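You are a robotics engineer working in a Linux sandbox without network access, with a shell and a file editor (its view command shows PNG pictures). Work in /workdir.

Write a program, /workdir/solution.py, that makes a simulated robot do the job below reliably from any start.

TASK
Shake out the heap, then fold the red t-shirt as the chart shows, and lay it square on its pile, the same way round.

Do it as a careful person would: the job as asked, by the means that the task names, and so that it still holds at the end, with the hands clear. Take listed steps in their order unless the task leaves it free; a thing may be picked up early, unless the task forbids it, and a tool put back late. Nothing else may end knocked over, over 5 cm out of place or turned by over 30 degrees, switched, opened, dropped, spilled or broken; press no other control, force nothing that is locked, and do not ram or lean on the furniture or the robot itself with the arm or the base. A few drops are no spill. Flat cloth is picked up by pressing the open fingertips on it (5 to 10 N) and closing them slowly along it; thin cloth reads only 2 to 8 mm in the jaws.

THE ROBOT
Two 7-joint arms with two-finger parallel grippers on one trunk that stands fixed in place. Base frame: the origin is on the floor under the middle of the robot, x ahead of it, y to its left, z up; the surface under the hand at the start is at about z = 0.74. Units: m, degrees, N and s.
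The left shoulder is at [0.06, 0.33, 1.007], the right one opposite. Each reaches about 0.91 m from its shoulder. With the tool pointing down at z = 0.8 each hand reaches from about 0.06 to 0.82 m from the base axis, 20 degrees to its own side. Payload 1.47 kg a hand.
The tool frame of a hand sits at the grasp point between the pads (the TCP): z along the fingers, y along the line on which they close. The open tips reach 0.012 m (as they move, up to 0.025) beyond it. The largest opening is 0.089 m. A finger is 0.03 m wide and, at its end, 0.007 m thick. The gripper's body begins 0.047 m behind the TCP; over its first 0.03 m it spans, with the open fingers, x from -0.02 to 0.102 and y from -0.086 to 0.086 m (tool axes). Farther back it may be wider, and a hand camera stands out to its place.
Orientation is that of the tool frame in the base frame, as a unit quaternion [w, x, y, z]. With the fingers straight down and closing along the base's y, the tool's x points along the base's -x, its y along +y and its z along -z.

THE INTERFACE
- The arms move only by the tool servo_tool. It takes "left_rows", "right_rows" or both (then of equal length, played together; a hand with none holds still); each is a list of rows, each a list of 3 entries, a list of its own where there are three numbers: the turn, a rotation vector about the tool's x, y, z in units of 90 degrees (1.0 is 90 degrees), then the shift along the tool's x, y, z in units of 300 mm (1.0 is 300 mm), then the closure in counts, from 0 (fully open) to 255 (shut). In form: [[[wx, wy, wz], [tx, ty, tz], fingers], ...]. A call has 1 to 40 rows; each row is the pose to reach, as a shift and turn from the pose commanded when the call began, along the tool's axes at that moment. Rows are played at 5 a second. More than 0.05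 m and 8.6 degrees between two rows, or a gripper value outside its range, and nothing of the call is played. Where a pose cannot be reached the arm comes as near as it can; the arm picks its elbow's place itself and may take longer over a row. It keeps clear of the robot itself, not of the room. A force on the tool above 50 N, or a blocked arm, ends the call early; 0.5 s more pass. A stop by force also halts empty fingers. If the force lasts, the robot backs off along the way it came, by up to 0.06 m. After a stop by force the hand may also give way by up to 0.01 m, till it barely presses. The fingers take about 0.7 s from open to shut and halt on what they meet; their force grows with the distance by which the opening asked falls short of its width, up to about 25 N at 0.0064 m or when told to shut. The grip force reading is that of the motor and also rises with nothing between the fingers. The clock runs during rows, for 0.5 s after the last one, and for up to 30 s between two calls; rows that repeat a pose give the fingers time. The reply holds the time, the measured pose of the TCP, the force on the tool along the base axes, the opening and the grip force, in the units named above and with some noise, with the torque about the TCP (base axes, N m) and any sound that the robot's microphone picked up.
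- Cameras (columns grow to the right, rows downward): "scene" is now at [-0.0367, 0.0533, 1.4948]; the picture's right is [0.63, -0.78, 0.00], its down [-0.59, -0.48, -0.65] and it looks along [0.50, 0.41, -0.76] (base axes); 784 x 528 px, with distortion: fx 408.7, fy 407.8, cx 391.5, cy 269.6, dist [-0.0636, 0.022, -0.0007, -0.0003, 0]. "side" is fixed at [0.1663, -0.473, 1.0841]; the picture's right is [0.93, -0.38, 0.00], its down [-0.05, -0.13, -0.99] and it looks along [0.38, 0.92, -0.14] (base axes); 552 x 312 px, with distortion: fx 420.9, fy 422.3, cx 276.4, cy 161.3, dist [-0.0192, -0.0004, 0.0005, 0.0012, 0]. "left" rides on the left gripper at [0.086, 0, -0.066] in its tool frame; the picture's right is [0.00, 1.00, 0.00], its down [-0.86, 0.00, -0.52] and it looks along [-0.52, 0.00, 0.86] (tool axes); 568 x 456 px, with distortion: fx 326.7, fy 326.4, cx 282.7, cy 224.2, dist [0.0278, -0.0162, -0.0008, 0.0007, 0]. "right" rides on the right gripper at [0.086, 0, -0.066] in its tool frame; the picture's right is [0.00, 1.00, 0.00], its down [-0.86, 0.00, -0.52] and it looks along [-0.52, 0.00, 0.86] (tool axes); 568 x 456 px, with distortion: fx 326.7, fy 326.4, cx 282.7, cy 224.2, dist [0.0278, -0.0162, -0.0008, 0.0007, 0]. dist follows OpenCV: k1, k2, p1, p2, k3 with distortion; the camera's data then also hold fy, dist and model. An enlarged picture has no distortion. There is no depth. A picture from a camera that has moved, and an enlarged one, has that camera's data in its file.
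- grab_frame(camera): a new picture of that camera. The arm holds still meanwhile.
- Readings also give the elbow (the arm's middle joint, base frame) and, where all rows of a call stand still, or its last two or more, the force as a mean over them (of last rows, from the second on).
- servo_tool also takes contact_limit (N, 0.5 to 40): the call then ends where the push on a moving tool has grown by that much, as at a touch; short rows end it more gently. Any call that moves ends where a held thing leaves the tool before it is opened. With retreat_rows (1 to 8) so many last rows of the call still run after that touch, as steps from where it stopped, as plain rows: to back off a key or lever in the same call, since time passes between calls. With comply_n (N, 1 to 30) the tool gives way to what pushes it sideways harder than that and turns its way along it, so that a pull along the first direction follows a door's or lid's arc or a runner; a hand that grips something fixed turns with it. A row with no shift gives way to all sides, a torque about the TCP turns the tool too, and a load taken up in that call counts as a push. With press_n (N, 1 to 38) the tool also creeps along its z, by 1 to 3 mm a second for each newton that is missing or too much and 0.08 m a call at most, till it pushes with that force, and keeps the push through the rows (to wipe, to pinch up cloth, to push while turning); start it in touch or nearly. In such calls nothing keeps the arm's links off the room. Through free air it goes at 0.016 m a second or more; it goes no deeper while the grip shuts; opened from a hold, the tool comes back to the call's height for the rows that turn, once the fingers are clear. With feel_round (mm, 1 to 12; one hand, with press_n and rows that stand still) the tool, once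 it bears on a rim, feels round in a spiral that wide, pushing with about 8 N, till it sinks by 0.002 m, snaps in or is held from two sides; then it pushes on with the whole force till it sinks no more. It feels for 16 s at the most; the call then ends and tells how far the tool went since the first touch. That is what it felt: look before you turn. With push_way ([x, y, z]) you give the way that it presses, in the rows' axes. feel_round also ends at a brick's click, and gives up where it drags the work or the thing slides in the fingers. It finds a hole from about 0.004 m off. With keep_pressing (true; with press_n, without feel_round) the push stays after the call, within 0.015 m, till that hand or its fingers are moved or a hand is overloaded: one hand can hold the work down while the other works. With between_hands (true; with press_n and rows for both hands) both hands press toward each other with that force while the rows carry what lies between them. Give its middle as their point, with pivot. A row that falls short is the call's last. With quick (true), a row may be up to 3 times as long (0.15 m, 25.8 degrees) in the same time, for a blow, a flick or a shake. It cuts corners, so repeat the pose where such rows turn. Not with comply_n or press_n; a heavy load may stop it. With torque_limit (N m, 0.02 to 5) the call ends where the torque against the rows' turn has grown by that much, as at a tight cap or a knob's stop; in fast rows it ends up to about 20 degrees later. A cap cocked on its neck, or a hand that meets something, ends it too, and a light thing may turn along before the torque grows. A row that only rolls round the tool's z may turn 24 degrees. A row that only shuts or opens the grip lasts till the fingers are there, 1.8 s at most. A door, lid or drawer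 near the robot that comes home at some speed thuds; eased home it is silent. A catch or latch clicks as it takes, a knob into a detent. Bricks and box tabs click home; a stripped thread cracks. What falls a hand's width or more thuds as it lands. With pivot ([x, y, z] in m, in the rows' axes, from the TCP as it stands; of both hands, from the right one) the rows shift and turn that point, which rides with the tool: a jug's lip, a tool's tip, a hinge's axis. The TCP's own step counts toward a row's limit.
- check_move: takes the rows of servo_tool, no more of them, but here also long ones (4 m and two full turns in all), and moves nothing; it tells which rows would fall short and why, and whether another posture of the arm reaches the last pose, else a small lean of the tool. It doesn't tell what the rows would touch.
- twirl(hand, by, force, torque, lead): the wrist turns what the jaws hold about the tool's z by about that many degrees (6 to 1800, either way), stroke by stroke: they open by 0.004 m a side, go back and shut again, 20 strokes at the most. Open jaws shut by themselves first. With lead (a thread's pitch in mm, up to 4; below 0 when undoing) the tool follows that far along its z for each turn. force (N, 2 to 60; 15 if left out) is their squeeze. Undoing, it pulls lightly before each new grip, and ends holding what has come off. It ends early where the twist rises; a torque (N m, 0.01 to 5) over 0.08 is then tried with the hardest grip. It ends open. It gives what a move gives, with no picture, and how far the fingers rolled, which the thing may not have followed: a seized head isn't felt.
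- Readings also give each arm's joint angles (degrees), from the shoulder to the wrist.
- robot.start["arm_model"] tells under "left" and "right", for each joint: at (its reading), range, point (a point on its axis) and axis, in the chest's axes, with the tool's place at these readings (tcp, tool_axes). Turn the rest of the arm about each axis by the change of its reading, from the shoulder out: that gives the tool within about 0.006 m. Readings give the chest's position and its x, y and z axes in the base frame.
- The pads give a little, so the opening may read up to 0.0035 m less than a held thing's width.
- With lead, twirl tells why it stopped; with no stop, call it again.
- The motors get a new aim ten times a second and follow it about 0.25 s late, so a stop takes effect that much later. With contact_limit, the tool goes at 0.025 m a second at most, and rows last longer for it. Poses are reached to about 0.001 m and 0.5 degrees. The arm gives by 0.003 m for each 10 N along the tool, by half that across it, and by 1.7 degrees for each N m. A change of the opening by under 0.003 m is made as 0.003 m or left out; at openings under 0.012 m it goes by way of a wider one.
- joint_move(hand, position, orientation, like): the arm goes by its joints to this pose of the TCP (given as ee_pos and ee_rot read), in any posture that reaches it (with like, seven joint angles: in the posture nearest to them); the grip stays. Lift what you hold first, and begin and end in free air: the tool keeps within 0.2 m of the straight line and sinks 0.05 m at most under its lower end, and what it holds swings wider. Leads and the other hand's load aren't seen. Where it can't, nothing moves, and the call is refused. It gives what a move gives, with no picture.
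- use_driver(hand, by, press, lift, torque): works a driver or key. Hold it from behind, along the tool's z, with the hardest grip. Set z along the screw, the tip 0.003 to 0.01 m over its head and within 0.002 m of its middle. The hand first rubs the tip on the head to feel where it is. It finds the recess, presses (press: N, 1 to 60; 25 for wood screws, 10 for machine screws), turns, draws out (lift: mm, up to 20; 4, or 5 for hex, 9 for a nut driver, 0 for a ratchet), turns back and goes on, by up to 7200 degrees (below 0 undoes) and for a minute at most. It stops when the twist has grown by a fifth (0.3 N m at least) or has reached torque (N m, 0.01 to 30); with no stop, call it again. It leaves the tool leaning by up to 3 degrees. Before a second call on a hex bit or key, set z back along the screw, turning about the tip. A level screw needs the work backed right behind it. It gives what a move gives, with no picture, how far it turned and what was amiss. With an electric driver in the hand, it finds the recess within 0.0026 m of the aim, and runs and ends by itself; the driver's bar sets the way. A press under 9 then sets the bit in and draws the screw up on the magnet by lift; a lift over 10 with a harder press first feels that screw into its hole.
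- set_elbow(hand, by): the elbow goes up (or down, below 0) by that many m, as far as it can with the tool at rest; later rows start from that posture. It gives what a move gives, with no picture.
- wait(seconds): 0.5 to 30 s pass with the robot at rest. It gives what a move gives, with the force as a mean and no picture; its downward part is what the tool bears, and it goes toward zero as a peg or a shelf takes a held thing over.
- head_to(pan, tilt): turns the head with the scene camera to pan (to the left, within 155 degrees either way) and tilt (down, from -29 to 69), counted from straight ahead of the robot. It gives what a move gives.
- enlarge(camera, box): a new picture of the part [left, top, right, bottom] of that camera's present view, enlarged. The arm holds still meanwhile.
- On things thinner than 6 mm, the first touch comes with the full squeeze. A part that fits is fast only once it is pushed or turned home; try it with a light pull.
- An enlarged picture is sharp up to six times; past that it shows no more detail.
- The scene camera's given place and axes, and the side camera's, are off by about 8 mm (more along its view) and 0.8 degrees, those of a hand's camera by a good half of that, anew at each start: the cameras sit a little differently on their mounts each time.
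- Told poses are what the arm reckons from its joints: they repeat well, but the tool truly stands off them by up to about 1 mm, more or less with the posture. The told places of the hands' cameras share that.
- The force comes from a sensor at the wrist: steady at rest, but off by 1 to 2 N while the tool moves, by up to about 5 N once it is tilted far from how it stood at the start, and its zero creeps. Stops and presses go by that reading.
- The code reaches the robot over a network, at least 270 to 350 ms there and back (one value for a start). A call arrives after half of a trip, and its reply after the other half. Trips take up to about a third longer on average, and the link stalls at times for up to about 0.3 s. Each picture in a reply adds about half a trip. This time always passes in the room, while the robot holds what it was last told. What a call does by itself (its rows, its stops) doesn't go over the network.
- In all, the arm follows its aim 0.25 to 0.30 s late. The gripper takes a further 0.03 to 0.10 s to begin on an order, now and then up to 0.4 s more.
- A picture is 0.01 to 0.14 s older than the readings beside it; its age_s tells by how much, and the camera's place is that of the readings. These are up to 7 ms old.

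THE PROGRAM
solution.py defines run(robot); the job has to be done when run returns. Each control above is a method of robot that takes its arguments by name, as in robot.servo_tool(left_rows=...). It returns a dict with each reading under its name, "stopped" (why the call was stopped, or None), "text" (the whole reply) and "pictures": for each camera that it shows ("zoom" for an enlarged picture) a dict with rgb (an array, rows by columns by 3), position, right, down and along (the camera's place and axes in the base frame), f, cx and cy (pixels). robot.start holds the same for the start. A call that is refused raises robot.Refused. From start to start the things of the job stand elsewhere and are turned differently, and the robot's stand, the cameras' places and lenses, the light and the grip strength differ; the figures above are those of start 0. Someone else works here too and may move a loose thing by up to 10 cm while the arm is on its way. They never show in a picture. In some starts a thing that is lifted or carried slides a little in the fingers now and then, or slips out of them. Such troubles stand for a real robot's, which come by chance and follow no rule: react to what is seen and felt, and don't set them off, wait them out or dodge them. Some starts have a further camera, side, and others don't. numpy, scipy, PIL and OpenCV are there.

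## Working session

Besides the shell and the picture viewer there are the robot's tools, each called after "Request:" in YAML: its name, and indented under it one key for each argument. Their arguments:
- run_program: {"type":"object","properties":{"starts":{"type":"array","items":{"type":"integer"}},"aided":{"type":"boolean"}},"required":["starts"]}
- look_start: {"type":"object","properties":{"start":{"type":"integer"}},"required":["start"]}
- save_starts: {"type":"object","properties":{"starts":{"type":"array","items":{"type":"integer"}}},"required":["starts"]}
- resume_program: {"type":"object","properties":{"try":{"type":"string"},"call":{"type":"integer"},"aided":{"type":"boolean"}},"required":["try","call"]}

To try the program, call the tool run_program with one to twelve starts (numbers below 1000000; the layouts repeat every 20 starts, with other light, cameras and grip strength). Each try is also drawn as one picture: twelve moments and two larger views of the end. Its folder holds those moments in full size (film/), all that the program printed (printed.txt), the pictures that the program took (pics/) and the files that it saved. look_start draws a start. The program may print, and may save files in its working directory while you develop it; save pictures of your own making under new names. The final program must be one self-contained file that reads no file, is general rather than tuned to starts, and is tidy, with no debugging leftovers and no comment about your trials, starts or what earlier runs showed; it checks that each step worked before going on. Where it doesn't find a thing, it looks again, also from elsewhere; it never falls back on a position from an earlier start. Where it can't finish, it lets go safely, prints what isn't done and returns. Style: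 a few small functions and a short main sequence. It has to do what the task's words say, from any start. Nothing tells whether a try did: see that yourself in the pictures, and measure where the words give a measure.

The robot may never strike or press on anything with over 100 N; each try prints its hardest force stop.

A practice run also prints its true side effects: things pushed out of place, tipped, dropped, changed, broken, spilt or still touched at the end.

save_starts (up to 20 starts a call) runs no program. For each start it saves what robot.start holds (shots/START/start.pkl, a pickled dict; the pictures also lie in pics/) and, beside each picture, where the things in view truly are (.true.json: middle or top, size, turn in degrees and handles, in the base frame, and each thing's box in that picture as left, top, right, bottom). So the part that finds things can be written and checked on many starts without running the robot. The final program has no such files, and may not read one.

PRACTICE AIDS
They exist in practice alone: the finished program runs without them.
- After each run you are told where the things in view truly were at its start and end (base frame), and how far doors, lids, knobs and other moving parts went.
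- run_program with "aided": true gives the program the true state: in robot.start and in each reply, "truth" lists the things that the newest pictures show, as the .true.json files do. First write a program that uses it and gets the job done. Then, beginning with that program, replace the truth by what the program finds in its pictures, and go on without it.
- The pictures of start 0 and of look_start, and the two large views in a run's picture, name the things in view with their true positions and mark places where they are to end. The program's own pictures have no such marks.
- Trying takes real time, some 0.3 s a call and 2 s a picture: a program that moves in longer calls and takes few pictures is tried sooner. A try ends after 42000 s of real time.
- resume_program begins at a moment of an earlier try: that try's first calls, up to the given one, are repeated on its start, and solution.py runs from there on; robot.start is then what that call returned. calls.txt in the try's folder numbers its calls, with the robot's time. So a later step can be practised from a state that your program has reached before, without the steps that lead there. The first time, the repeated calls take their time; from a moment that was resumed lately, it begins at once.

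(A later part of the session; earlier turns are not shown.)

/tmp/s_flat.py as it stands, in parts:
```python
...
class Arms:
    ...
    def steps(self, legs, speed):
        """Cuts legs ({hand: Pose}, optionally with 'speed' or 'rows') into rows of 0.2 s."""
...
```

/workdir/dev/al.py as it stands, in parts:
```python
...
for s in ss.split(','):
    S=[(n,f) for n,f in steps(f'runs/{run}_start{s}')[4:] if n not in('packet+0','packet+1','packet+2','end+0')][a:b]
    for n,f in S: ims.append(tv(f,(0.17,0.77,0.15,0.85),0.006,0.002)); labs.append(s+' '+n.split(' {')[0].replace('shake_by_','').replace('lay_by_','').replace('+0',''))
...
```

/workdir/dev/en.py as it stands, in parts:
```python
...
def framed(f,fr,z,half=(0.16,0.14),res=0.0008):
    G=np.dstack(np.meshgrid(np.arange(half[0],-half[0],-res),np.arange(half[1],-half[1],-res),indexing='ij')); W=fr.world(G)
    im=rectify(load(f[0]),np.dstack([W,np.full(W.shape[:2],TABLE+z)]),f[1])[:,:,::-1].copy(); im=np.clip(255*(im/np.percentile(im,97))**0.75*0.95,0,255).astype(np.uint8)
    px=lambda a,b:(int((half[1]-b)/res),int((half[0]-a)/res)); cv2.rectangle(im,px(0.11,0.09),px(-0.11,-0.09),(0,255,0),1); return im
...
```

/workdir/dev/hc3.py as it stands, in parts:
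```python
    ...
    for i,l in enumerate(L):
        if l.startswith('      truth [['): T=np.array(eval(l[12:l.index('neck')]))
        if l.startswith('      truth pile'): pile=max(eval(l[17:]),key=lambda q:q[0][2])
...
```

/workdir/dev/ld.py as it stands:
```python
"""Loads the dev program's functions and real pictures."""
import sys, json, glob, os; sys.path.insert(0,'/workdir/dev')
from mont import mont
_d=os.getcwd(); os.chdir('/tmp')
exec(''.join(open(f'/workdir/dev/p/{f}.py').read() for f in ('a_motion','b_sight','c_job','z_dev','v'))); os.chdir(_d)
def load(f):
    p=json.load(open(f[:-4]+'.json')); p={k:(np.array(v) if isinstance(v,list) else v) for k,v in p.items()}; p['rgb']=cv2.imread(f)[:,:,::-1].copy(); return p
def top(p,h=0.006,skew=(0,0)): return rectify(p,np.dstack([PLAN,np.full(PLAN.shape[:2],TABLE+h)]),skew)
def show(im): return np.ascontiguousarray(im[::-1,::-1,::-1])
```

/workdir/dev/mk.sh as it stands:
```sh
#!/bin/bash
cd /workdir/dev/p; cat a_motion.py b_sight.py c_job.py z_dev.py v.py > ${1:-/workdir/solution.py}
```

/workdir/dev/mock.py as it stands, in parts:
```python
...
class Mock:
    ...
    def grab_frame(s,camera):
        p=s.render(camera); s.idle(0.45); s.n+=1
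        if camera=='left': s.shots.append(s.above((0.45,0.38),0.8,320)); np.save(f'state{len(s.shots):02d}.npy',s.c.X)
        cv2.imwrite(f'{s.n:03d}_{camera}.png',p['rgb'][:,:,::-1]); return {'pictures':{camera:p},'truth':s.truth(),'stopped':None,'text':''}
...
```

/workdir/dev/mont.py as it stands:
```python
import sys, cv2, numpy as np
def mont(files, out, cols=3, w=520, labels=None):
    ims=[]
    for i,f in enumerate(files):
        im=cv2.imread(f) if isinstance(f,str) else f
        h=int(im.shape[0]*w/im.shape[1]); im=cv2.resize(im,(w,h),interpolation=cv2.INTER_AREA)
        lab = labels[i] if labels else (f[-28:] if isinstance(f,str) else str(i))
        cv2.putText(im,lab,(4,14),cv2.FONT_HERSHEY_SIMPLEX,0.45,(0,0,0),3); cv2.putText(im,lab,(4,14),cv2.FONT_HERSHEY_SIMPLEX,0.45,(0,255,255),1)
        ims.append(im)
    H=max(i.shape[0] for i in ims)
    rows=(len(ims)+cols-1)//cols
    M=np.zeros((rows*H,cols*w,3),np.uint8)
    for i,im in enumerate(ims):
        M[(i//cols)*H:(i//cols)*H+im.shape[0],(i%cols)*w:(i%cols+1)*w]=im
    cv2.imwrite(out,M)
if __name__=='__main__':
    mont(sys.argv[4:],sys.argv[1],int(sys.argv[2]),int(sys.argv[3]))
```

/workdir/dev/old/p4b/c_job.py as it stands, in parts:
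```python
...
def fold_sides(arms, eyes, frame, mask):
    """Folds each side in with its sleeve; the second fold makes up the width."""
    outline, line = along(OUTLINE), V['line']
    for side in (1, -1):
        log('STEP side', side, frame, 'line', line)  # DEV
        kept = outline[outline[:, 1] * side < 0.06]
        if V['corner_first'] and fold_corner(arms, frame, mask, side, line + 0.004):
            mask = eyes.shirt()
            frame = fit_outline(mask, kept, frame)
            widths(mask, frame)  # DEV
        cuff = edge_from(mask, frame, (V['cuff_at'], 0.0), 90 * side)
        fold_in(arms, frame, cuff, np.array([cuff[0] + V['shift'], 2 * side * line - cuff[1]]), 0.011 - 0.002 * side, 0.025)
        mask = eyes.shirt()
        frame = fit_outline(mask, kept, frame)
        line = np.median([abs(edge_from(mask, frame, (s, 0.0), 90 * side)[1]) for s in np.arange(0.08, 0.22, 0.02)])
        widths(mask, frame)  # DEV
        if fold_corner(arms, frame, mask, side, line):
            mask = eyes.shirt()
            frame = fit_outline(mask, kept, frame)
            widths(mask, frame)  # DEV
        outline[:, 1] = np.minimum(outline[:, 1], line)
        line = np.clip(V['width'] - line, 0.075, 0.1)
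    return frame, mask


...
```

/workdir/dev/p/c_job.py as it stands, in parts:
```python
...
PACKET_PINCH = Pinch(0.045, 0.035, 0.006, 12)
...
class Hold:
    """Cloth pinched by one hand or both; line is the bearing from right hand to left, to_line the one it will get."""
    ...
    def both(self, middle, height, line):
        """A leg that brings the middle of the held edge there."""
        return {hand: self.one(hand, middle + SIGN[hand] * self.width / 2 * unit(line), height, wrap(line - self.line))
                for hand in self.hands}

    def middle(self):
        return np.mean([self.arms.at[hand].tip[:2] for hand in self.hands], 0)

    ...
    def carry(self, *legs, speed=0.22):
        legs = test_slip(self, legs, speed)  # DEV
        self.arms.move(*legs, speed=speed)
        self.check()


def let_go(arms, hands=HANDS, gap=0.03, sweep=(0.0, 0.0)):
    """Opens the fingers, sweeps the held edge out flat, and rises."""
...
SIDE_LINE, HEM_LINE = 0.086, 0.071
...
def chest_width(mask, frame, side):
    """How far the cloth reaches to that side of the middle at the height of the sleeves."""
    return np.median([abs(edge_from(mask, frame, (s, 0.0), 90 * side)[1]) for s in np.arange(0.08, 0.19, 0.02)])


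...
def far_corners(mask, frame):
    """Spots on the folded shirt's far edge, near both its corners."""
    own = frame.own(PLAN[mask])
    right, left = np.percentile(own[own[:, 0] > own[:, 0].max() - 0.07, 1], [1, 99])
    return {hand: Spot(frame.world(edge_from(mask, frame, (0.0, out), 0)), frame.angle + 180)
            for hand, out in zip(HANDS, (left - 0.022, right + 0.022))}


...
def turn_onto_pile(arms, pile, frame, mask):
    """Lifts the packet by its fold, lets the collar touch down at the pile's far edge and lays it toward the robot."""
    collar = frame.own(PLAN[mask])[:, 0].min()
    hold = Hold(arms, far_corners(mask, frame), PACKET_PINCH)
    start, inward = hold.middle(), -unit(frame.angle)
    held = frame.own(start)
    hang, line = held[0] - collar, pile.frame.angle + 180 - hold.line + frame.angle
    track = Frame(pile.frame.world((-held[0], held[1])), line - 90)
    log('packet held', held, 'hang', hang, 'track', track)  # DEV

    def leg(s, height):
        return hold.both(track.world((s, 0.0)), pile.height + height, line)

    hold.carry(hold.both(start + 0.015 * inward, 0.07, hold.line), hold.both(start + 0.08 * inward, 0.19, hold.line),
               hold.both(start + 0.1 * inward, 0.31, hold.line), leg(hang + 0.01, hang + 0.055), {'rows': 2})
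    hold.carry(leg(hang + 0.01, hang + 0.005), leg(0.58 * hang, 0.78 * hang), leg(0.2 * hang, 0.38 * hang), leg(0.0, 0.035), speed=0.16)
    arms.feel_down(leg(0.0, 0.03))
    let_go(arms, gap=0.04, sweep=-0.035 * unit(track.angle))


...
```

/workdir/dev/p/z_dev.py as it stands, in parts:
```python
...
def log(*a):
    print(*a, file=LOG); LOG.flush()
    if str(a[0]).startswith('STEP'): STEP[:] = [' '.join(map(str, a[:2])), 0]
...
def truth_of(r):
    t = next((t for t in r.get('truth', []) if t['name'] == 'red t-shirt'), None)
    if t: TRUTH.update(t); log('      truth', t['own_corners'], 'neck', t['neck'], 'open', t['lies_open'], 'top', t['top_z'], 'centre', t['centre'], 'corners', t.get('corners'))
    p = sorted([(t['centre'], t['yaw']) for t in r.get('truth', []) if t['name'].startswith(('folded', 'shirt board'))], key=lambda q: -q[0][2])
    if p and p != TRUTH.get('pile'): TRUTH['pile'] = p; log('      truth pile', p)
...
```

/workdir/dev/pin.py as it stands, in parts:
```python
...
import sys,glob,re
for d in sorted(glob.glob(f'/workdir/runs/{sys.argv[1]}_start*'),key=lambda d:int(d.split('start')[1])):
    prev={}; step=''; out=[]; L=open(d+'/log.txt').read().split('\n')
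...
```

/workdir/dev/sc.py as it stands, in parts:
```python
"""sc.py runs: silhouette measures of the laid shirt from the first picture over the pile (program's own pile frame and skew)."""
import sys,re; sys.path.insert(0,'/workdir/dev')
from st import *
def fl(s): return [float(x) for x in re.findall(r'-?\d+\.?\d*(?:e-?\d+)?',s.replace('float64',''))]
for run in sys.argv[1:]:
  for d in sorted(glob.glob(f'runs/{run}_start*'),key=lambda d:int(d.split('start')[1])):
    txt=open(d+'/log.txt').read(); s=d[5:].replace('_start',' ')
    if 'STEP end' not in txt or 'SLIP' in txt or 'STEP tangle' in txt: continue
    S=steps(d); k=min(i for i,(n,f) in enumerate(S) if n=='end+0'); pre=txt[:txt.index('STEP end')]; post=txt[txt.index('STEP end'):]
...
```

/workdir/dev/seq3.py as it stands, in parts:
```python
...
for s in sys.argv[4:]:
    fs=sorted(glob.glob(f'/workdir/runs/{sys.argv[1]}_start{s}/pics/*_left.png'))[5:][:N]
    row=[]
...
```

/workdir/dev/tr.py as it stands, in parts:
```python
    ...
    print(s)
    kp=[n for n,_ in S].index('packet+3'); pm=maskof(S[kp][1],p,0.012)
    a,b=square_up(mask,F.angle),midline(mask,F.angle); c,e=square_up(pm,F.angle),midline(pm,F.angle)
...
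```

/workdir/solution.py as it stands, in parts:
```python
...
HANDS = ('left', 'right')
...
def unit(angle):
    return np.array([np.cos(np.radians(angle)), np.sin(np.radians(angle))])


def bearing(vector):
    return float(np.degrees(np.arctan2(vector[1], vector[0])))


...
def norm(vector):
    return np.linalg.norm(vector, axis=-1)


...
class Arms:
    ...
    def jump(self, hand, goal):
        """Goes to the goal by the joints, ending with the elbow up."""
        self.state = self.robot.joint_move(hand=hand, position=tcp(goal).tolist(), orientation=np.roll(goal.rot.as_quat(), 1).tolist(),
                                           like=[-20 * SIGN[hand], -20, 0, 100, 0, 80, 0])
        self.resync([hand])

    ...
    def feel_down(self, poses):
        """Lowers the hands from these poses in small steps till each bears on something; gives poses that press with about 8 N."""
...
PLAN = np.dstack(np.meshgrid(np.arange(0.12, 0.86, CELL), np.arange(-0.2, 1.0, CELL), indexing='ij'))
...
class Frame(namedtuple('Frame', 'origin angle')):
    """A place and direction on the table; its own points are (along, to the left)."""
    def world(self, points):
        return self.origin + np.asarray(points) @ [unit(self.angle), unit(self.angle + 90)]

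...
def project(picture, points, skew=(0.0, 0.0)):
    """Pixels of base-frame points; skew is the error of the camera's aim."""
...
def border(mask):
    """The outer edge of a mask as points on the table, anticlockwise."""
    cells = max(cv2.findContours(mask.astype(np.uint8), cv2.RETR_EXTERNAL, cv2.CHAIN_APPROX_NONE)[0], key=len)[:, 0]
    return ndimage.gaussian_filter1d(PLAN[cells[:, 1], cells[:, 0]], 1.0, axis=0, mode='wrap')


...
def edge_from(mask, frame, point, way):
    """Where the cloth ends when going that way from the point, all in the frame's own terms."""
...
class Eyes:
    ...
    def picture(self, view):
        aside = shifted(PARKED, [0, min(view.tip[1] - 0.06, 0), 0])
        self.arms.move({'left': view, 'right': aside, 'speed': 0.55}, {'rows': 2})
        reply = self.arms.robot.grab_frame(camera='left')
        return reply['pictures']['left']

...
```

```bash
cd /workdir; cp -r dev/p dev/old/p10; cat > dev/p/v.py <<'EOF'
V = dict(limit=420, take_off=0, slips=[], corner_first=0, deeper=0.0, hem_deeper=0.0, jiggle=0)
def variant(k):
    C, D, J = dict(corner_first=1), dict(deeper=0.006, hem_deeper=0.008), dict(jiggle=1)
    return {7: {**J}, 3: {**C}, 6: {**C, **J}, 13: {**C, **D}, 18: {**D}, 1: {**C, **J}, 2: {**D, **J}, 15: {}, 8: {**C, **D, **J}, 10: {**D, **J}, 9: {**C, **D}, 14: {}}.get(k, {})

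def stage(hold, name, zoom=True):
    arms = hold.arms; mid = np.mean([arms.at[h].tip for h in HANDS], 0); log('STAGE', name, 'tips', *[arms.at[h].tip.round(4).tolist() for h in HANDS])
    for camera in ('scene', 'side') if zoom else ('scene',):
        if camera not in arms.robot.start['pictures']: continue
        r = arms.robot.grab_frame(camera=camera); P = r['pictures'][camera]; truth_of(r)
        if zoom:
            at = mid - [0, 0, min(0.1, (mid[2] - 0.76) / 2)]; c = project(P, at); w = 0.17 * P['f'] / norm(at - P['position']); H, W = P['rgb'].shape[:2]
            with suppress(arms.robot.Refused): arms.robot.enlarge(camera=camera, box=[int(max(c[0] - w, 0)), int(max(c[1] - w, 0)), int(min(c[0] + w, W - 1)), int(min(c[1] + w, H - 1))])

def turn_onto_pile(arms, pile, frame, mask):
    collar = frame.own(PLAN[mask])[:, 0].min()
    hold = Hold(arms, far_corners(mask, frame), PACKET_PINCH)
    start, inward = hold.middle(), -unit(frame.angle)
    held = frame.own(start)
    hang, line = held[0] - collar, pile.frame.angle + 180 - hold.line + frame.angle
    track = Frame(pile.frame.world((-held[0], held[1])), line - 90)
    log('packet held', held, 'hang', hang, 'track', track)
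    def leg(s, height):
        return hold.both(track.world((s, 0.0)), pile.height + height, line)
    stage(hold, 'pinched', False)
    hold.carry(hold.both(start + 0.015 * inward, 0.07, hold.line), hold.both(start + 0.08 * inward, 0.19, hold.line), hold.both(start + 0.1 * inward, 0.31, hold.line), {'rows': 2})
    stage(hold, 'lifted')
    hold.carry(leg(hang + 0.01, hang + 0.055), {'rows': 2})
    stage(hold, 'over')
    if V['jiggle']:
        hold.carry(*[leg(hang + 0.01, hang + 0.085), leg(hang + 0.01, hang + 0.055)] * 2, {'rows': 3}, speed=0.3)
        stage(hold, 'jiggled', False)
    hold.carry(leg(hang + 0.01, hang + 0.005), speed=0.16)
    stage(hold, 'touched')
    hold.carry(leg(0.58 * hang, 0.78 * hang), speed=0.16)
    stage(hold, 'third')
    hold.carry(leg(0.2 * hang, 0.38 * hang), speed=0.16)
    stage(hold, 'most')
    hold.carry(leg(0.0, 0.035), speed=0.16)
    arms.feel_down(leg(0.0, 0.03))
    stage(hold, 'down', False)
    let_go(arms, gap=0.04, sweep=-0.035 * unit(track.angle))

def next_flap(mask, frame, side, line):
    width = chest_width(mask, frame, side)
    own = frame.own(border(mask))
    corner = edge_from(mask, frame, (own[np.argmax(own @ [1, side]), 0] - 0.017, 0.0), 90 * side)
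    line -= V['deeper'] * (side < 0)
    if width > line + 0.04 and not (V['corner_first'] and abs(corner[1]) > 0.125):
        cuff = edge_from(mask, frame, (0.118, 0.0), 90 * side)
        return cuff, (cuff[0], 2 * side * line - cuff[1]), 0.011 - 0.002 * side
    if abs(corner[1]) > SIDE_LINE:
        hem = edge_from(mask, frame, (0.3, 0.0), 0)[0]
        return corner, (hem - 0.017, 2 * side * (HEM_LINE - V['hem_deeper'] * (side < 0)) - corner[1]), 0.009
    return None
EOF
dev/mk.sh; python3 -c "
import ast;ast.parse(open('solution.py').read())"; sed -n 505,556p dev/p/c_job.py
```

```text
    log('STEP take_off')  # DEV
    Hold(arms, {'left': Spot(eyes.pile.frame.origin, 90.0)}, Pinch(0.05, 0.025, eyes.pile.height + 0.025, 0))
    trail_out(arms, 'left')
    eyes.find_pile()


# ---------------------------------------------------------------- the job

def get_ready(arms, eyes):
    arms.jump('right', PARKED)
    arms.jump('left', eyes.viewpoint(np.array([0.4, 0.2]), 0.62))
    arms.robot.head_to(pan=20, tilt=48)  # DEV
    eyes.find_pile()
    V.update(variant(layout(0))); log('VARIANT', layout(0), V)  # DEV


def run(robot):
    arms = Arms(robot)
    eyes = Eyes(arms)
    laid = False
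    for again in range(3):
        try:
            if eyes.pile is None:
                get_ready(arms, eyes)
            if again and arms.state['time'] > V['limit'] - 200: return  # DEV
            if laid and eyes.loose_shirt() is None:
                take_off_pile(arms, eyes)
            laid = False
            if V.get('tangle'): tangle(arms, eyes); again = 1  # DEV
            frame, mask = spread(arms, eyes, tangled=again > 0)
            angle, mask = fold_sides(arms, eyes, frame, mask)
            angle = fold_hem(arms, eyes, angle, mask)
            lay_on_pile(arms, eyes, angle)
            laid = True
            if lies_square(eyes):
                return
            trouble = 'it is not neat and square'
        except SystemError: return  # DEV
        except (Setback, robot.Refused) as why:
            trouble = why
            log('SETBACK', why)  # DEV
            put_down(arms)
        if arms.state['time'] > PATIENCE / 2:
            break
    print('Not done: the shirt does not lie folded on its pile;', trouble)
```

```bash
cd /workdir; sed -i 's/limit=420/limit=380/' dev/p/v.py; dev/mk.sh; grep -c "" solution.py
```

```text
1078
```

Request:
run_program:
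  starts: [207,203,206,73,78,201,202,75,208,210,209,94]
  aided: true

```text
start 207: the program ran to its end; ended at 247 s after 147 calls; force stops 0; side effects: none; picture: runs/022_start207/film.png
truly, at the start (base frame, m): red t-shirt middle [0.443, 0.434, 0.772], its own corners (two of the hem, then the upper outer ends) [[0.364, 0.43, 0.741], [0.436, 0.439, 0.741], [0.492, 0.336, 0.741], [0.388, 0.511, 0.741]], the middle of its top edge [0.527, 0.412, 0.745], 20% lying open; folded red t-shirt middle [0.456, 0.071, 0.779], turned -63.0 degrees; folded red t-shirt middle [0.463, 0.076, 0.758], turned -66.0 degrees; shirt board middle [0.458, 0.077, 0.746], turned -65.0 degrees
truly, at the end (base frame, m): red t-shirt middle [0.435, 0.062, 0.803], its own corners (two of the hem, then the upper outer ends) [[0.484, 0.133, 0.792], [0.511, 0.038, 0.794], [0.463, 0.081, 0.798], [0.505, 0.08, 0.792]], the middle of its top edge [0.558, 0.124, 0.791], 32% lying open; folded red t-shirt middle [0.456, 0.071, 0.779], turned -63.0 degrees

start 203: the program ran to its end; ended at 297 s after 159 calls; force stops 0; side effects: none; picture: runs/022_start203/film.png
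truly, at the start (base frame, m): red t-shirt middle [0.437, 0.416, 0.772], its own corners (two of the hem, then the upper outer ends) [[0.516, 0.421, 0.741], [0.444, 0.412, 0.741], [0.387, 0.514, 0.741], [0.492, 0.339, 0.741]], the middle of its top edge [0.353, 0.438, 0.745], 20% lying open; folded red t-shirt middle [0.352, 0.03, 0.779], turned -89.0 degrees; folded red t-shirt middle [0.362, 0.034, 0.758], turned -92.0 degrees; shirt board middle [0.358, 0.035, 0.746], turned -90.0 degrees
truly, at the end (base frame, m): red t-shirt middle [0.35, 0.028, 0.804], its own corners (two of the hem, then the upper outer ends) [[0.427, 0.081, 0.8], [0.44, 0.004, 0.796], [0.366, -0.037, 0.799], [0.348, 0.051, 0.804]], the middle of its top edge [0.472, 0.032, 0.785], 29% lying open; folded red t-shirt middle [0.352, 0.03, 0.779], turned -89.0 degrees

start 206: the program ran to its end; ended at 284 s after 162 calls; force stops 0; side effects: none; picture: runs/022_start206/film.png
truly, at the start (base frame, m): red t-shirt middle [0.437, 0.416, 0.772], its own corners (two of the hem, then the upper outer ends) [[0.516, 0.42, 0.741], [0.444, 0.411, 0.741], [0.388, 0.514, 0.741], [0.492, 0.339, 0.741]], the middle of its top edge [0.353, 0.438, 0.745], 20% lying open; folded red t-shirt middle [0.403, 0.077, 0.779], turned -106.0 degrees; folded red t-shirt middle [0.413, 0.078, 0.758], turned -108.0 degrees; shirt board middle [0.41, 0.08, 0.746], turned -107.0 degrees
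truly, at the end (base frame, m): red t-shirt middle [0.39, 0.082, 0.803], its own corners (two of the hem, then the upper outer ends) [[0.482, 0.093, 0.808], [0.464, 0.033, 0.797], [0.419, 0.099, 0.801], [0.384, 0.1, 0.813]], the middle of its top edge [0.518, 0.045, 0.787], 30% lying open; folded red t-shirt middle [0.403, 0.077, 0.779], turned -106.0 degrees

start 73: the program ran to its end; ended at 338 s after 185 calls; force stops 0; side effects: none; picture: runs/022_start73/film.png
truly, at the start (base frame, m): red t-shirt middle [0.437, 0.416, 0.772], its own corners (two of the hem, then the upper outer ends) [[0.516, 0.42, 0.741], [0.444, 0.411, 0.741], [0.388, 0.514, 0.741], [0.492, 0.339, 0.741]], the middle of its top edge [0.353, 0.438, 0.745], 20% lying open; folded red t-shirt middle [0.464, 0.084, 0.779], turned -80.0 degrees; folded red t-shirt middle [0.475, 0.095, 0.758], turned -83.0 degrees; shirt board middle [0.468, 0.089, 0.746], turned -82.0 degrees
truly, at the end (base frame, m): red t-shirt middle [0.454, 0.084, 0.804], its own corners (two of the hem, then the upper outer ends) [[0.539, 0.13, 0.803], [0.553, 0.062, 0.816], [0.489, 0.099, 0.801], [0.483, 0.119, 0.814]], the middle of its top edge [0.566, 0.095, 0.792], 27% lying open; folded red t-shirt middle [0.464, 0.084, 0.779], turned -80.0 degrees

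start 78: the program ran to its end; ended at 235 s after 139 calls; force stops 0; side effects: none; picture: runs/022_start78/film.png
truly, at the start (base frame, m): red t-shirt middle [0.443, 0.434, 0.772], its own corners (two of the hem, then the upper outer ends) [[0.364, 0.43, 0.741], [0.436, 0.439, 0.741], [0.492, 0.336, 0.741], [0.388, 0.511, 0.741]], the middle of its top edge [0.527, 0.412, 0.745], 20% lying open; folded red t-shirt middle [0.426, 0.069, 0.779], turned -77.0 degrees; folded red t-shirt middle [0.437, 0.081, 0.758], turned -80.0 degrees; shirt board middle [0.43, 0.074, 0.746], turned -78.0 degrees
truly, at the end (base frame, m): red t-shirt middle [0.417, 0.065, 0.805], its own corners (two of the hem, then the upper outer ends) [[0.47, 0.096, 0.794], [0.504, 0.028, 0.793], [0.454, 0.034, 0.804], [0.453, 0.097, 0.804]], the middle of its top edge [0.544, 0.09, 0.788], 28% lying open; folded red t-shirt middle [0.426, 0.069, 0.779], turned -77.0 degrees

start 201: the program ran to its end; ended at 234 s after 135 calls; force stops 0; side effects: none; picture: runs/022_start201/film.png
truly, at the start (base frame, m): red t-shirt middle [0.443, 0.434, 0.772], its own corners (two of the hem, then the upper outer ends) [[0.364, 0.43, 0.741], [0.436, 0.439, 0.741], [0.492, 0.336, 0.741], [0.388, 0.511, 0.741]], the middle of its top edge [0.527, 0.412, 0.745], 20% lying open; folded red t-shirt middle [0.392, 0.055, 0.779], turned -74.0 degrees; folded red t-shirt middle [0.402, 0.067, 0.758], turned -77.0 degrees; shirt board middle [0.396, 0.061, 0.746], turned -75.0 degrees
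truly, at the end (base frame, m): red t-shirt middle [0.379, 0.052, 0.804], its own corners (two of the hem, then the upper outer ends) [[0.465, 0.094, 0.8], [0.469, 0.036, 0.811], [0.377, 0.049, 0.803], [0.358, 0.095, 0.798]], the middle of its top edge [0.49, 0.085, 0.793], 26% lying open; folded red t-shirt middle [0.392, 0.055, 0.779], turned -74.0 degrees

start 202: the program ran to its end; ended at 249 s after 141 calls; force stops 0; side effects: none; picture: runs/022_start202/film.png
truly, at the start (base frame, m): red t-shirt middle [0.443, 0.434, 0.772], its own corners (two of the hem, then the upper outer ends) [[0.364, 0.43, 0.741], [0.436, 0.439, 0.741], [0.492, 0.336, 0.741], [0.388, 0.511, 0.741]], the middle of its top edge [0.527, 0.412, 0.745], 20% lying open; folded red t-shirt middle [0.457, 0.074, 0.779], turned -86.0 degrees; folded red t-shirt middle [0.469, 0.08, 0.758], turned -89.0 degrees; shirt board middle [0.462, 0.079, 0.746], turned -88.0 degrees
truly, at the end (base frame, m): red t-shirt middle [0.447, 0.079, 0.804], its own corners (two of the hem, then the upper outer ends) [[0.523, 0.12, 0.796], [0.527, 0.038, 0.802], [0.476, 0.104, 0.796], [0.5, 0.089, 0.809]], the middle of its top edge [0.573, 0.091, 0.789], 28% lying open; folded red t-shirt middle [0.457, 0.074, 0.779], turned -86.0 degrees

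start 75: the program ran to its end; ended at 281 s after 161 calls; force stops 0; side effects: none; picture: runs/022_start75/film.png
truly, at the start (base frame, m): red t-shirt middle [0.437, 0.416, 0.772], its own corners (two of the hem, then the upper outer ends) [[0.516, 0.421, 0.741], [0.444, 0.412, 0.741], [0.387, 0.514, 0.741], [0.492, 0.339, 0.741]], the middle of its top edge [0.353, 0.438, 0.745], 20% lying open; folded red t-shirt middle [0.495, 0.072, 0.779], turned -90.0 degrees; folded red t-shirt middle [0.505, 0.075, 0.758], turned -93.0 degrees; shirt board middle [0.501, 0.076, 0.746], turned -91.0 degrees
truly, at the end (base frame, m): red t-shirt middle [0.487, 0.071, 0.803], its own corners (two of the hem, then the upper outer ends) [[0.551, 0.1, 0.791], [0.572, 0.03, 0.8], [0.521, 0.091, 0.801], [0.539, 0.055, 0.81]], the middle of its top edge [0.617, 0.058, 0.788], 30% lying open; folded red t-shirt middle [0.495, 0.072, 0.779], turned -90.0 degrees

start 208: the program ran to its end; ended at 313 s after 173 calls; force stops 0; side effects: none; picture: runs/022_start208/film.png
truly, at the start (base frame, m): red t-shirt middle [0.437, 0.416, 0.772], its own corners (two of the hem, then the upper outer ends) [[0.516, 0.42, 0.741], [0.444, 0.411, 0.741], [0.388, 0.514, 0.741], [0.492, 0.339, 0.741]], the middle of its top edge [0.353, 0.438, 0.745], 20% lying open; folded red t-shirt middle [0.482, 0.077, 0.779], turned -101.0 degrees; folded red t-shirt middle [0.491, 0.075, 0.758], turned -104.0 degrees; shirt board middle [0.488, 0.081, 0.746], turned -102.0 degrees
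truly, at the end (base frame, m): red t-shirt middle [0.464, 0.077, 0.803], its own corners (two of the hem, then the upper outer ends) [[0.552, 0.093, 0.795], [0.536, 0.027, 0.796], [0.504, 0.083, 0.806], [0.447, 0.09, 0.805]], the middle of its top edge [0.595, 0.058, 0.79], 30% lying open; folded red t-shirt middle [0.482, 0.077, 0.779], turned -101.0 degrees

start 210: the program ran to its end; ended at 298 s after 174 calls; force stops 0; side effects: none; picture: runs/022_start210/film.png
truly, at the start (base frame, m): red t-shirt middle [0.437, 0.416, 0.772], its own corners (two of the hem, then the upper outer ends) [[0.516, 0.421, 0.741], [0.444, 0.412, 0.741], [0.387, 0.514, 0.741], [0.492, 0.339, 0.741]], the middle of its top edge [0.353, 0.438, 0.745], 20% lying open; folded red t-shirt middle [0.474, 0.077, 0.779], turned -92.0 degrees; folded red t-shirt middle [0.484, 0.077, 0.758], turned -95.0 degrees; shirt board middle [0.48, 0.081, 0.746], turned -94.0 degrees
truly, at the end (base frame, m): red t-shirt middle [0.472, 0.076, 0.803], its own corners (two of the hem, then the upper outer ends) [[0.536, 0.131, 0.791], [0.549, 0.032, 0.792], [0.516, 0.108, 0.797], [0.518, 0.06, 0.809]], the middle of its top edge [0.599, 0.054, 0.784], 30% lying open; folded red t-shirt middle [0.474, 0.077, 0.779], turned -92.0 degrees

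start 209: the program ran to its end; ended at 242 s after 142 calls; force stops 0; side effects: none; picture: runs/022_start209/film.png
truly, at the start (base frame, m): red t-shirt middle [0.443, 0.434, 0.772], its own corners (two of the hem, then the upper outer ends) [[0.364, 0.43, 0.741], [0.436, 0.439, 0.741], [0.492, 0.336, 0.741], [0.388, 0.511, 0.741]], the middle of its top edge [0.527, 0.412, 0.745], 20% lying open; folded red t-shirt middle [0.391, 0.067, 0.779], turned -83.0 degrees; folded red t-shirt middle [0.402, 0.077, 0.758], turned -85.0 degrees; shirt board middle [0.395, 0.072, 0.746], turned -84.0 degrees
truly, at the end (base frame, m): red t-shirt middle [0.387, 0.064, 0.804], its own corners (two of the hem, then the upper outer ends) [[0.449, 0.106, 0.801], [0.478, 0.045, 0.797], [0.415, 0.075, 0.822], [0.421, 0.109, 0.82]], the middle of its top edge [0.514, 0.057, 0.783], 30% lying open; folded red t-shirt middle [0.391, 0.067, 0.779], turned -83.0 degrees

start 94: the program ran to its end; ended at 228 s after 135 calls; force stops 0; side effects: none; picture: runs/022_start94/film.png
truly, at the start (base frame, m): red t-shirt middle [0.443, 0.434, 0.772], its own corners (two of the hem, then the upper outer ends) [[0.364, 0.43, 0.741], [0.436, 0.439, 0.741], [0.492, 0.336, 0.741], [0.388, 0.511, 0.741]], the middle of its top edge [0.527, 0.412, 0.745], 20% lying open; folded red t-shirt middle [0.419, 0.039, 0.779], turned -87.0 degrees; folded red t-shirt middle [0.43, 0.045, 0.758], turned -90.0 degrees; shirt board middle [0.424, 0.044, 0.746], turned -88.0 degrees
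truly, at the end (base frame, m): red t-shirt middle [0.414, 0.041, 0.803], its own corners (two of the hem, then the upper outer ends) [[0.495, 0.076, 0.793], [0.49, 0.003, 0.794], [0.466, 0.072, 0.801], [0.469, 0.008, 0.809]], the middle of its top edge [0.537, 0.058, 0.788], 29% lying open; folded red t-shirt middle [0.419, 0.039, 0.779], turned -87.0 degrees
```

```bash
cd /workdir; cp dev/old/final1.py solution.py; cat > dev/sg.py <<'EOF'
"""sg.py run: the hem corners through the stages of the turn (across, from the middle between the hands)."""
import sys,re; sys.path.insert(0,'/workdir/dev')
from ld import *
def fl(s): return [float(x) for x in re.findall(r'-?\d+\.?\d*(?:e-?\d+)?',s.replace('float64',''))]
for d in sorted(glob.glob(f'runs/{sys.argv[1]}_start*'),key=lambda d:int(d.split('start')[1])):
    L=open(d+'/log.txt').read().splitlines(); s=d.split('start')[1]
    print(s,next(l for l in L if l.startswith('VARIANT'))[8:].split("'slips': [], ")[1]); cur=None; row=[]
    for l in L:
        if l.startswith('STAGE'):
            v=fl(l); a,b=np.array(v[:3]),np.array(v[3:6]); cur=(l.split()[1],Frame((a+b)[:2]/2,bearing(a-b)-90),(a[2]+b[2])/2)
        if l.startswith('STEP end') and row: cur=('end',F,z)
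        if cur and l.startswith('      truth [['):
            T=np.array(eval(l[12:l.index('neck')])); N=np.array(fl(l[l.index('neck'):])[:3]); name,F,z=cur; cur=None
            o=(np.c_[F.own(T[:2,:2]),T[:2,2]-z]*1000).round().astype(int); o=o[np.argsort(-o[:,1])]
            row.append(f"{name[:4]} L{o[0,0]:4d},{o[0,1]:3d} R{o[1,0]:4d},{o[1,1]:4d} n{F.own(N[:2])[1]*1000:3.0f}")
    print('   ',' | '.join(row))
EOF
python3 dev/sg.py 022; python3 dev/sc.py 022
```

```text
73 'corner_first': 1, 'deeper': 0.006, 'hem_deeper': 0.008, 'jiggle': 0}
    pinc L-161, 18 R-150, -30 n -8 | lift L -15, 25 R   6, -25 n -5 | over L -21, 26 R  -3, -36 n -9 | touc L -17, 26 R   7, -39 n-14 | thir L  58, 22 R  77, -32 n-14 | most L 120, 24 R 128, -35 n-14 | down L 142, 33 R 145, -36 n -5 | end L 142, 32 R 144, -38 n -7
75 'corner_first': 0, 'deeper': 0.0, 'hem_deeper': 0.0, 'jiggle': 0}
    pinc L-141, 34 R-147, -12 n -8 | lift L -38, 33 R  -2, -15 n -7 | over L -44, 32 R -11, -32 n -7 | touc L -35, 31 R  -4, -33 n -8 | thir L  23, 30 R  65, -37 n -8 | most L  90, 30 R 124, -38 n-11 | down L 122, 29 R 144, -41 n-12 | end L 122, 29 R 144, -41 n-12
78 'corner_first': 0, 'deeper': 0.006, 'hem_deeper': 0.008, 'jiggle': 0}
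    pinc L-148,  9 R-152, -18 n -6 | lift L -33, 16 R -18, -28 n-10 | over L -27, 20 R -14, -53 n-11 | touc L -26, 21 R -13, -53 n-10 | thir L  27, 18 R  42, -57 n-12 | most L  96, 19 R 108, -60 n-10 | down L 117, 14 R 135, -60 n -7 | end L 115, 13 R 131, -62 n-11
94 'corner_first': 0, 'deeper': 0.0, 'hem_deeper': 0.0, 'jiggle': 0}
    pinc L-154,  8 R-148, -15 n  8 | lift L -29, 25 R  -7, -19 n 13 | over L -22, 26 R -12, -33 n  9 | touc L -25, 27 R -16, -32 n 10 | thir L  49, 32 R  47, -31 n 13 | most L 115, 33 R 115, -35 n 12 | down L 145, 33 R 135, -41 n 14 | end L 145, 33 R 137, -40 n 13
201 'corner_first': 1, 'deeper': 0.0, 'hem_deeper': 0.0, 'jiggle': 1}
    pinc L-160, 17 R-145, -16 n  5 | lift L  10, 16 R  -2, -31 n  3 | over L  -2, 15 R  -9, -38 n -1 | jigg L   0, 16 R -10, -37 n  1 | touc L   5, 17 R -10, -32 n  0 | thir L  66, 13 R  61, -34 n  2 | most L 123, 20 R 108, -34 n  4 | down L 139, 21 R 129, -38 n  5 | end L 140, 20 R 129, -37 n  6
202 'corner_first': 0, 'deeper': 0.006, 'hem_deeper': 0.008, 'jiggle': 1}
    pinc L-140, 28 R-145, -32 n -3 | lift L -33, 27 R -23, -32 n  1 | over L -34, 32 R -29, -44 n -1 | jigg L -28, 30 R -22, -44 n -3 | touc L -30, 30 R -22, -44 n -4 | thir L  44, 35 R  57, -46 n -5 | most L 109, 36 R 114, -45 n -5 | down L 134, 37 R 135, -44 n  4 | end L 134, 37 R 132, -45 n  4
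203 'corner_first': 1, 'deeper': 0.0, 'hem_deeper': 0.0, 'jiggle': 0}
    pinc L-158, 35 R-149,  -6 n-10 | lift L -10, 41 R  -5, -17 n -2 | over L -11, 45 R  -7, -33 n -8 | touc L  -5, 47 R  -2, -36 n -7 | thir L  77, 48 R  77, -34 n -3 | most L 128, 48 R 133, -34 n -6 | down L 136, 48 R 148, -30 n  0 | end L 137, 47 R 149, -30 n -3
206 'corner_first': 1, 'deeper': 0.0, 'hem_deeper': 0.0, 'jiggle': 1}
    pinc L-153, 18 R-146, -18 n-10 | lift L -24, 27 R   3, -19 n  1 | over L -14, 35 R  -3, -28 n  0 | jigg L -13, 34 R  -3, -28 n  0 | touc L -12, 34 R   1, -28 n -0 | thir L  59, 32 R  48, -26 n -2 | most L 118, 32 R 109, -28 n -1 | down L 134, 35 R 132, -27 n -1 | end L 134, 35 R 133, -28 n -1
207 'corner_first': 0, 'deeper': 0.0, 'hem_deeper': 0.0, 'jiggle': 1}
    pinc L-149, 68 R-149, -15 n -6 | lift L -10, 56 R -25, -25 n -3 | over L  -7, 47 R -18, -37 n -5 | jigg L -10, 46 R -21, -38 n -3 | touc L -11, 44 R -25, -39 n -5 | thir L  25, 39 R   6, -46 n -2 | most L  92, 41 R  69, -51 n -0 | down L 124, 41 R 103, -54 n -2 | end L 122, 42 R 102, -54 n  0
208 'corner_first': 1, 'deeper': 0.006, 'hem_deeper': 0.008, 'jiggle': 1}
    pinc L-157, 18 R-148, -35 n -6 | lift L  -3, 24 R   1, -28 n  7 | over L -20, 28 R -13, -44 n  3 | jigg L -16, 28 R -10, -42 n  4 | touc L -16, 29 R  -7, -43 n  3 | thir L  46, 28 R  56, -34 n  4 | most L 105, 28 R 113, -35 n  9 | down L 130, 29 R 129, -37 n 10 | end L 130, 29 R 127, -39 n  2
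209 'corner_first': 1, 'deeper': 0.006, 'hem_deeper': 0.008, 'jiggle': 0}
    pinc L-149,  8 R-149,   3 n-27 | lift L -26, 18 R -19, -16 n-26 | over L -22, 19 R -10, -28 n-28 | touc L -22, 20 R -10, -28 n-27 | thir L  43, 26 R  65, -29 n-27 | most L 109, 30 R 130, -29 n-23 | down L 127, 33 R 152, -30 n-19 | end L 129, 31 R 151, -32 n-24
210 'corner_first': 0, 'deeper': 0.006, 'hem_deeper': 0.008, 'jiggle': 1}
    pinc L-142, 48 R-152,  -2 n -8 | lift L -37, 47 R -25, -10 n-14 | over L -28, 49 R  -4, -28 n-14 | jigg L -38, 49 R -14, -29 n-16 | touc L -37, 49 R -13, -29 n-16 | thir L  45, 57 R  61, -34 n-17 | most L 109, 58 R 126, -34 n-13 | down L 126, 60 R 149, -37 n-10 | end L 127, 60 R 149, -37 n-10
022 73 lack 0.011 0.057 0.938 | size [209. 188.] off [-1. -1.] max L/R 99 97 out L/R 6 1 ball [-42.  -3.] top 37 h 40
022 75 lack 0.017 0.028 0.964 | size [229. 190.] off [2. 0.] max L/R 97 99 out L/R 2 4 ball [-40.  -5.] top 35 h 47
022 78 lack 0.008 0.039 0.958 | size [227. 180.] off [ 2. -3.] max L/R 90 95 out L/R 2 3 ball [-39.   3.] top 39 h 49
022 94 lack 0.004 0.037 0.976 | size [228. 184.] off [4. 2.] max L/R 96 93 out L/R 2 3 ball [-38.  14.] top 34 h 42
022 201 lack 0.008 0.029 0.981 | size [206. 181.] off [-4.  0.] max L/R 96 96 out L/R 6 6 ball [-36.   6.] top 46 h 40
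022 202 lack 0.006 0.05 0.943 | size [227. 179.] off [2. 4.] max L/R 96 88 out L/R 2 3 ball [-43.  11.] top 38 h 44
022 203 lack 0.006 0.018 0.983 | size [219. 190.] off [6. 3.] max L/R 98 96 out L/R 0 4 ball [-33. -11.] top 44 h 33
022 206 lack 0.01 0.024 0.976 | size [224. 189.] off [2. 0.] max L/R 98 99 out L/R 3 5 ball [-41.  -6.] top 35 h 43
022 207 lack 0.01 0.025 0.976 | size [234. 198.] off [-9.  2.] max L/R 107 101 out L/R 5 4 ball [-51.  18.] top 41 h 54
022 208 lack 0.005 0.02 0.988 | size [226. 189.] off [0. 0.] max L/R 98 99 out L/R 3 5 ball [-41. -24.] top 42 h 39
022 209 lack 0.015 0.05 0.945 | size [228. 190.] off [ 4. -4.] max L/R 94 101 out L/R 3 3 ball [-35. -14.] top 37 h 46
022 210 lack 0.014 0.021 0.972 | size [233. 193.] off [ 7. -2.] max L/R 100 105 out L/R 6 7 ball [-35. -11.] top 39 h 41
```

```bash
cd /workdir; cat > dev/seq4.py <<'EOF'
"""seq4.py run out starts: flat shirt, side folds, packet and end, one row a try."""
import sys,re; sys.path.insert(0,'/workdir/dev')
from en import *
ims=[];labs=[]; N=9
for s in sys.argv[3:]:
    d=f'runs/{sys.argv[1]}_start{s}'; S=steps(d); txt=open(d+'/log.txt').read()
    k=next(i for i,(n,f) in enumerate(S) if n.startswith('side'))-1
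    fs=[S[k][1]]+[f for n,f in S[k:] if n.startswith(('side','hem'))][:6]; fs+=[None]*(7-len(fs))+[next((f for n,f in S if n=='packet+3'),None) or next((f for n,f in S if n=='packet+0'),None)]
    ims+=[tv(f,(0.18,0.73,0.21,0.76)) if f else np.zeros((550,550,3),np.uint8) for f in fs]; labs+=[s]*8
    e=next((f for n,f in S if n=='end+0'),None)
    if e:
        p=fl(re.findall(r'^pile.*',txt[:txt.index('STEP end')],re.M)[-1]); ims.append(framed((e,p[6:8]),Frame(np.array(p[:2]),p[2]),p[5]+0.02,(0.145,0.145)))
    else: ims.append(ims[-1]*0)
    labs.append(s)
mont(ims,sys.argv[2],N,220,labs)
EOF
python3 dev/seq4.py 022 dev/m1.png 73 201 203 206 208 209; python3 dev/seq4.py 022 dev/m2.png 75 78 94 202 207 210
```

```text
(no output)
```

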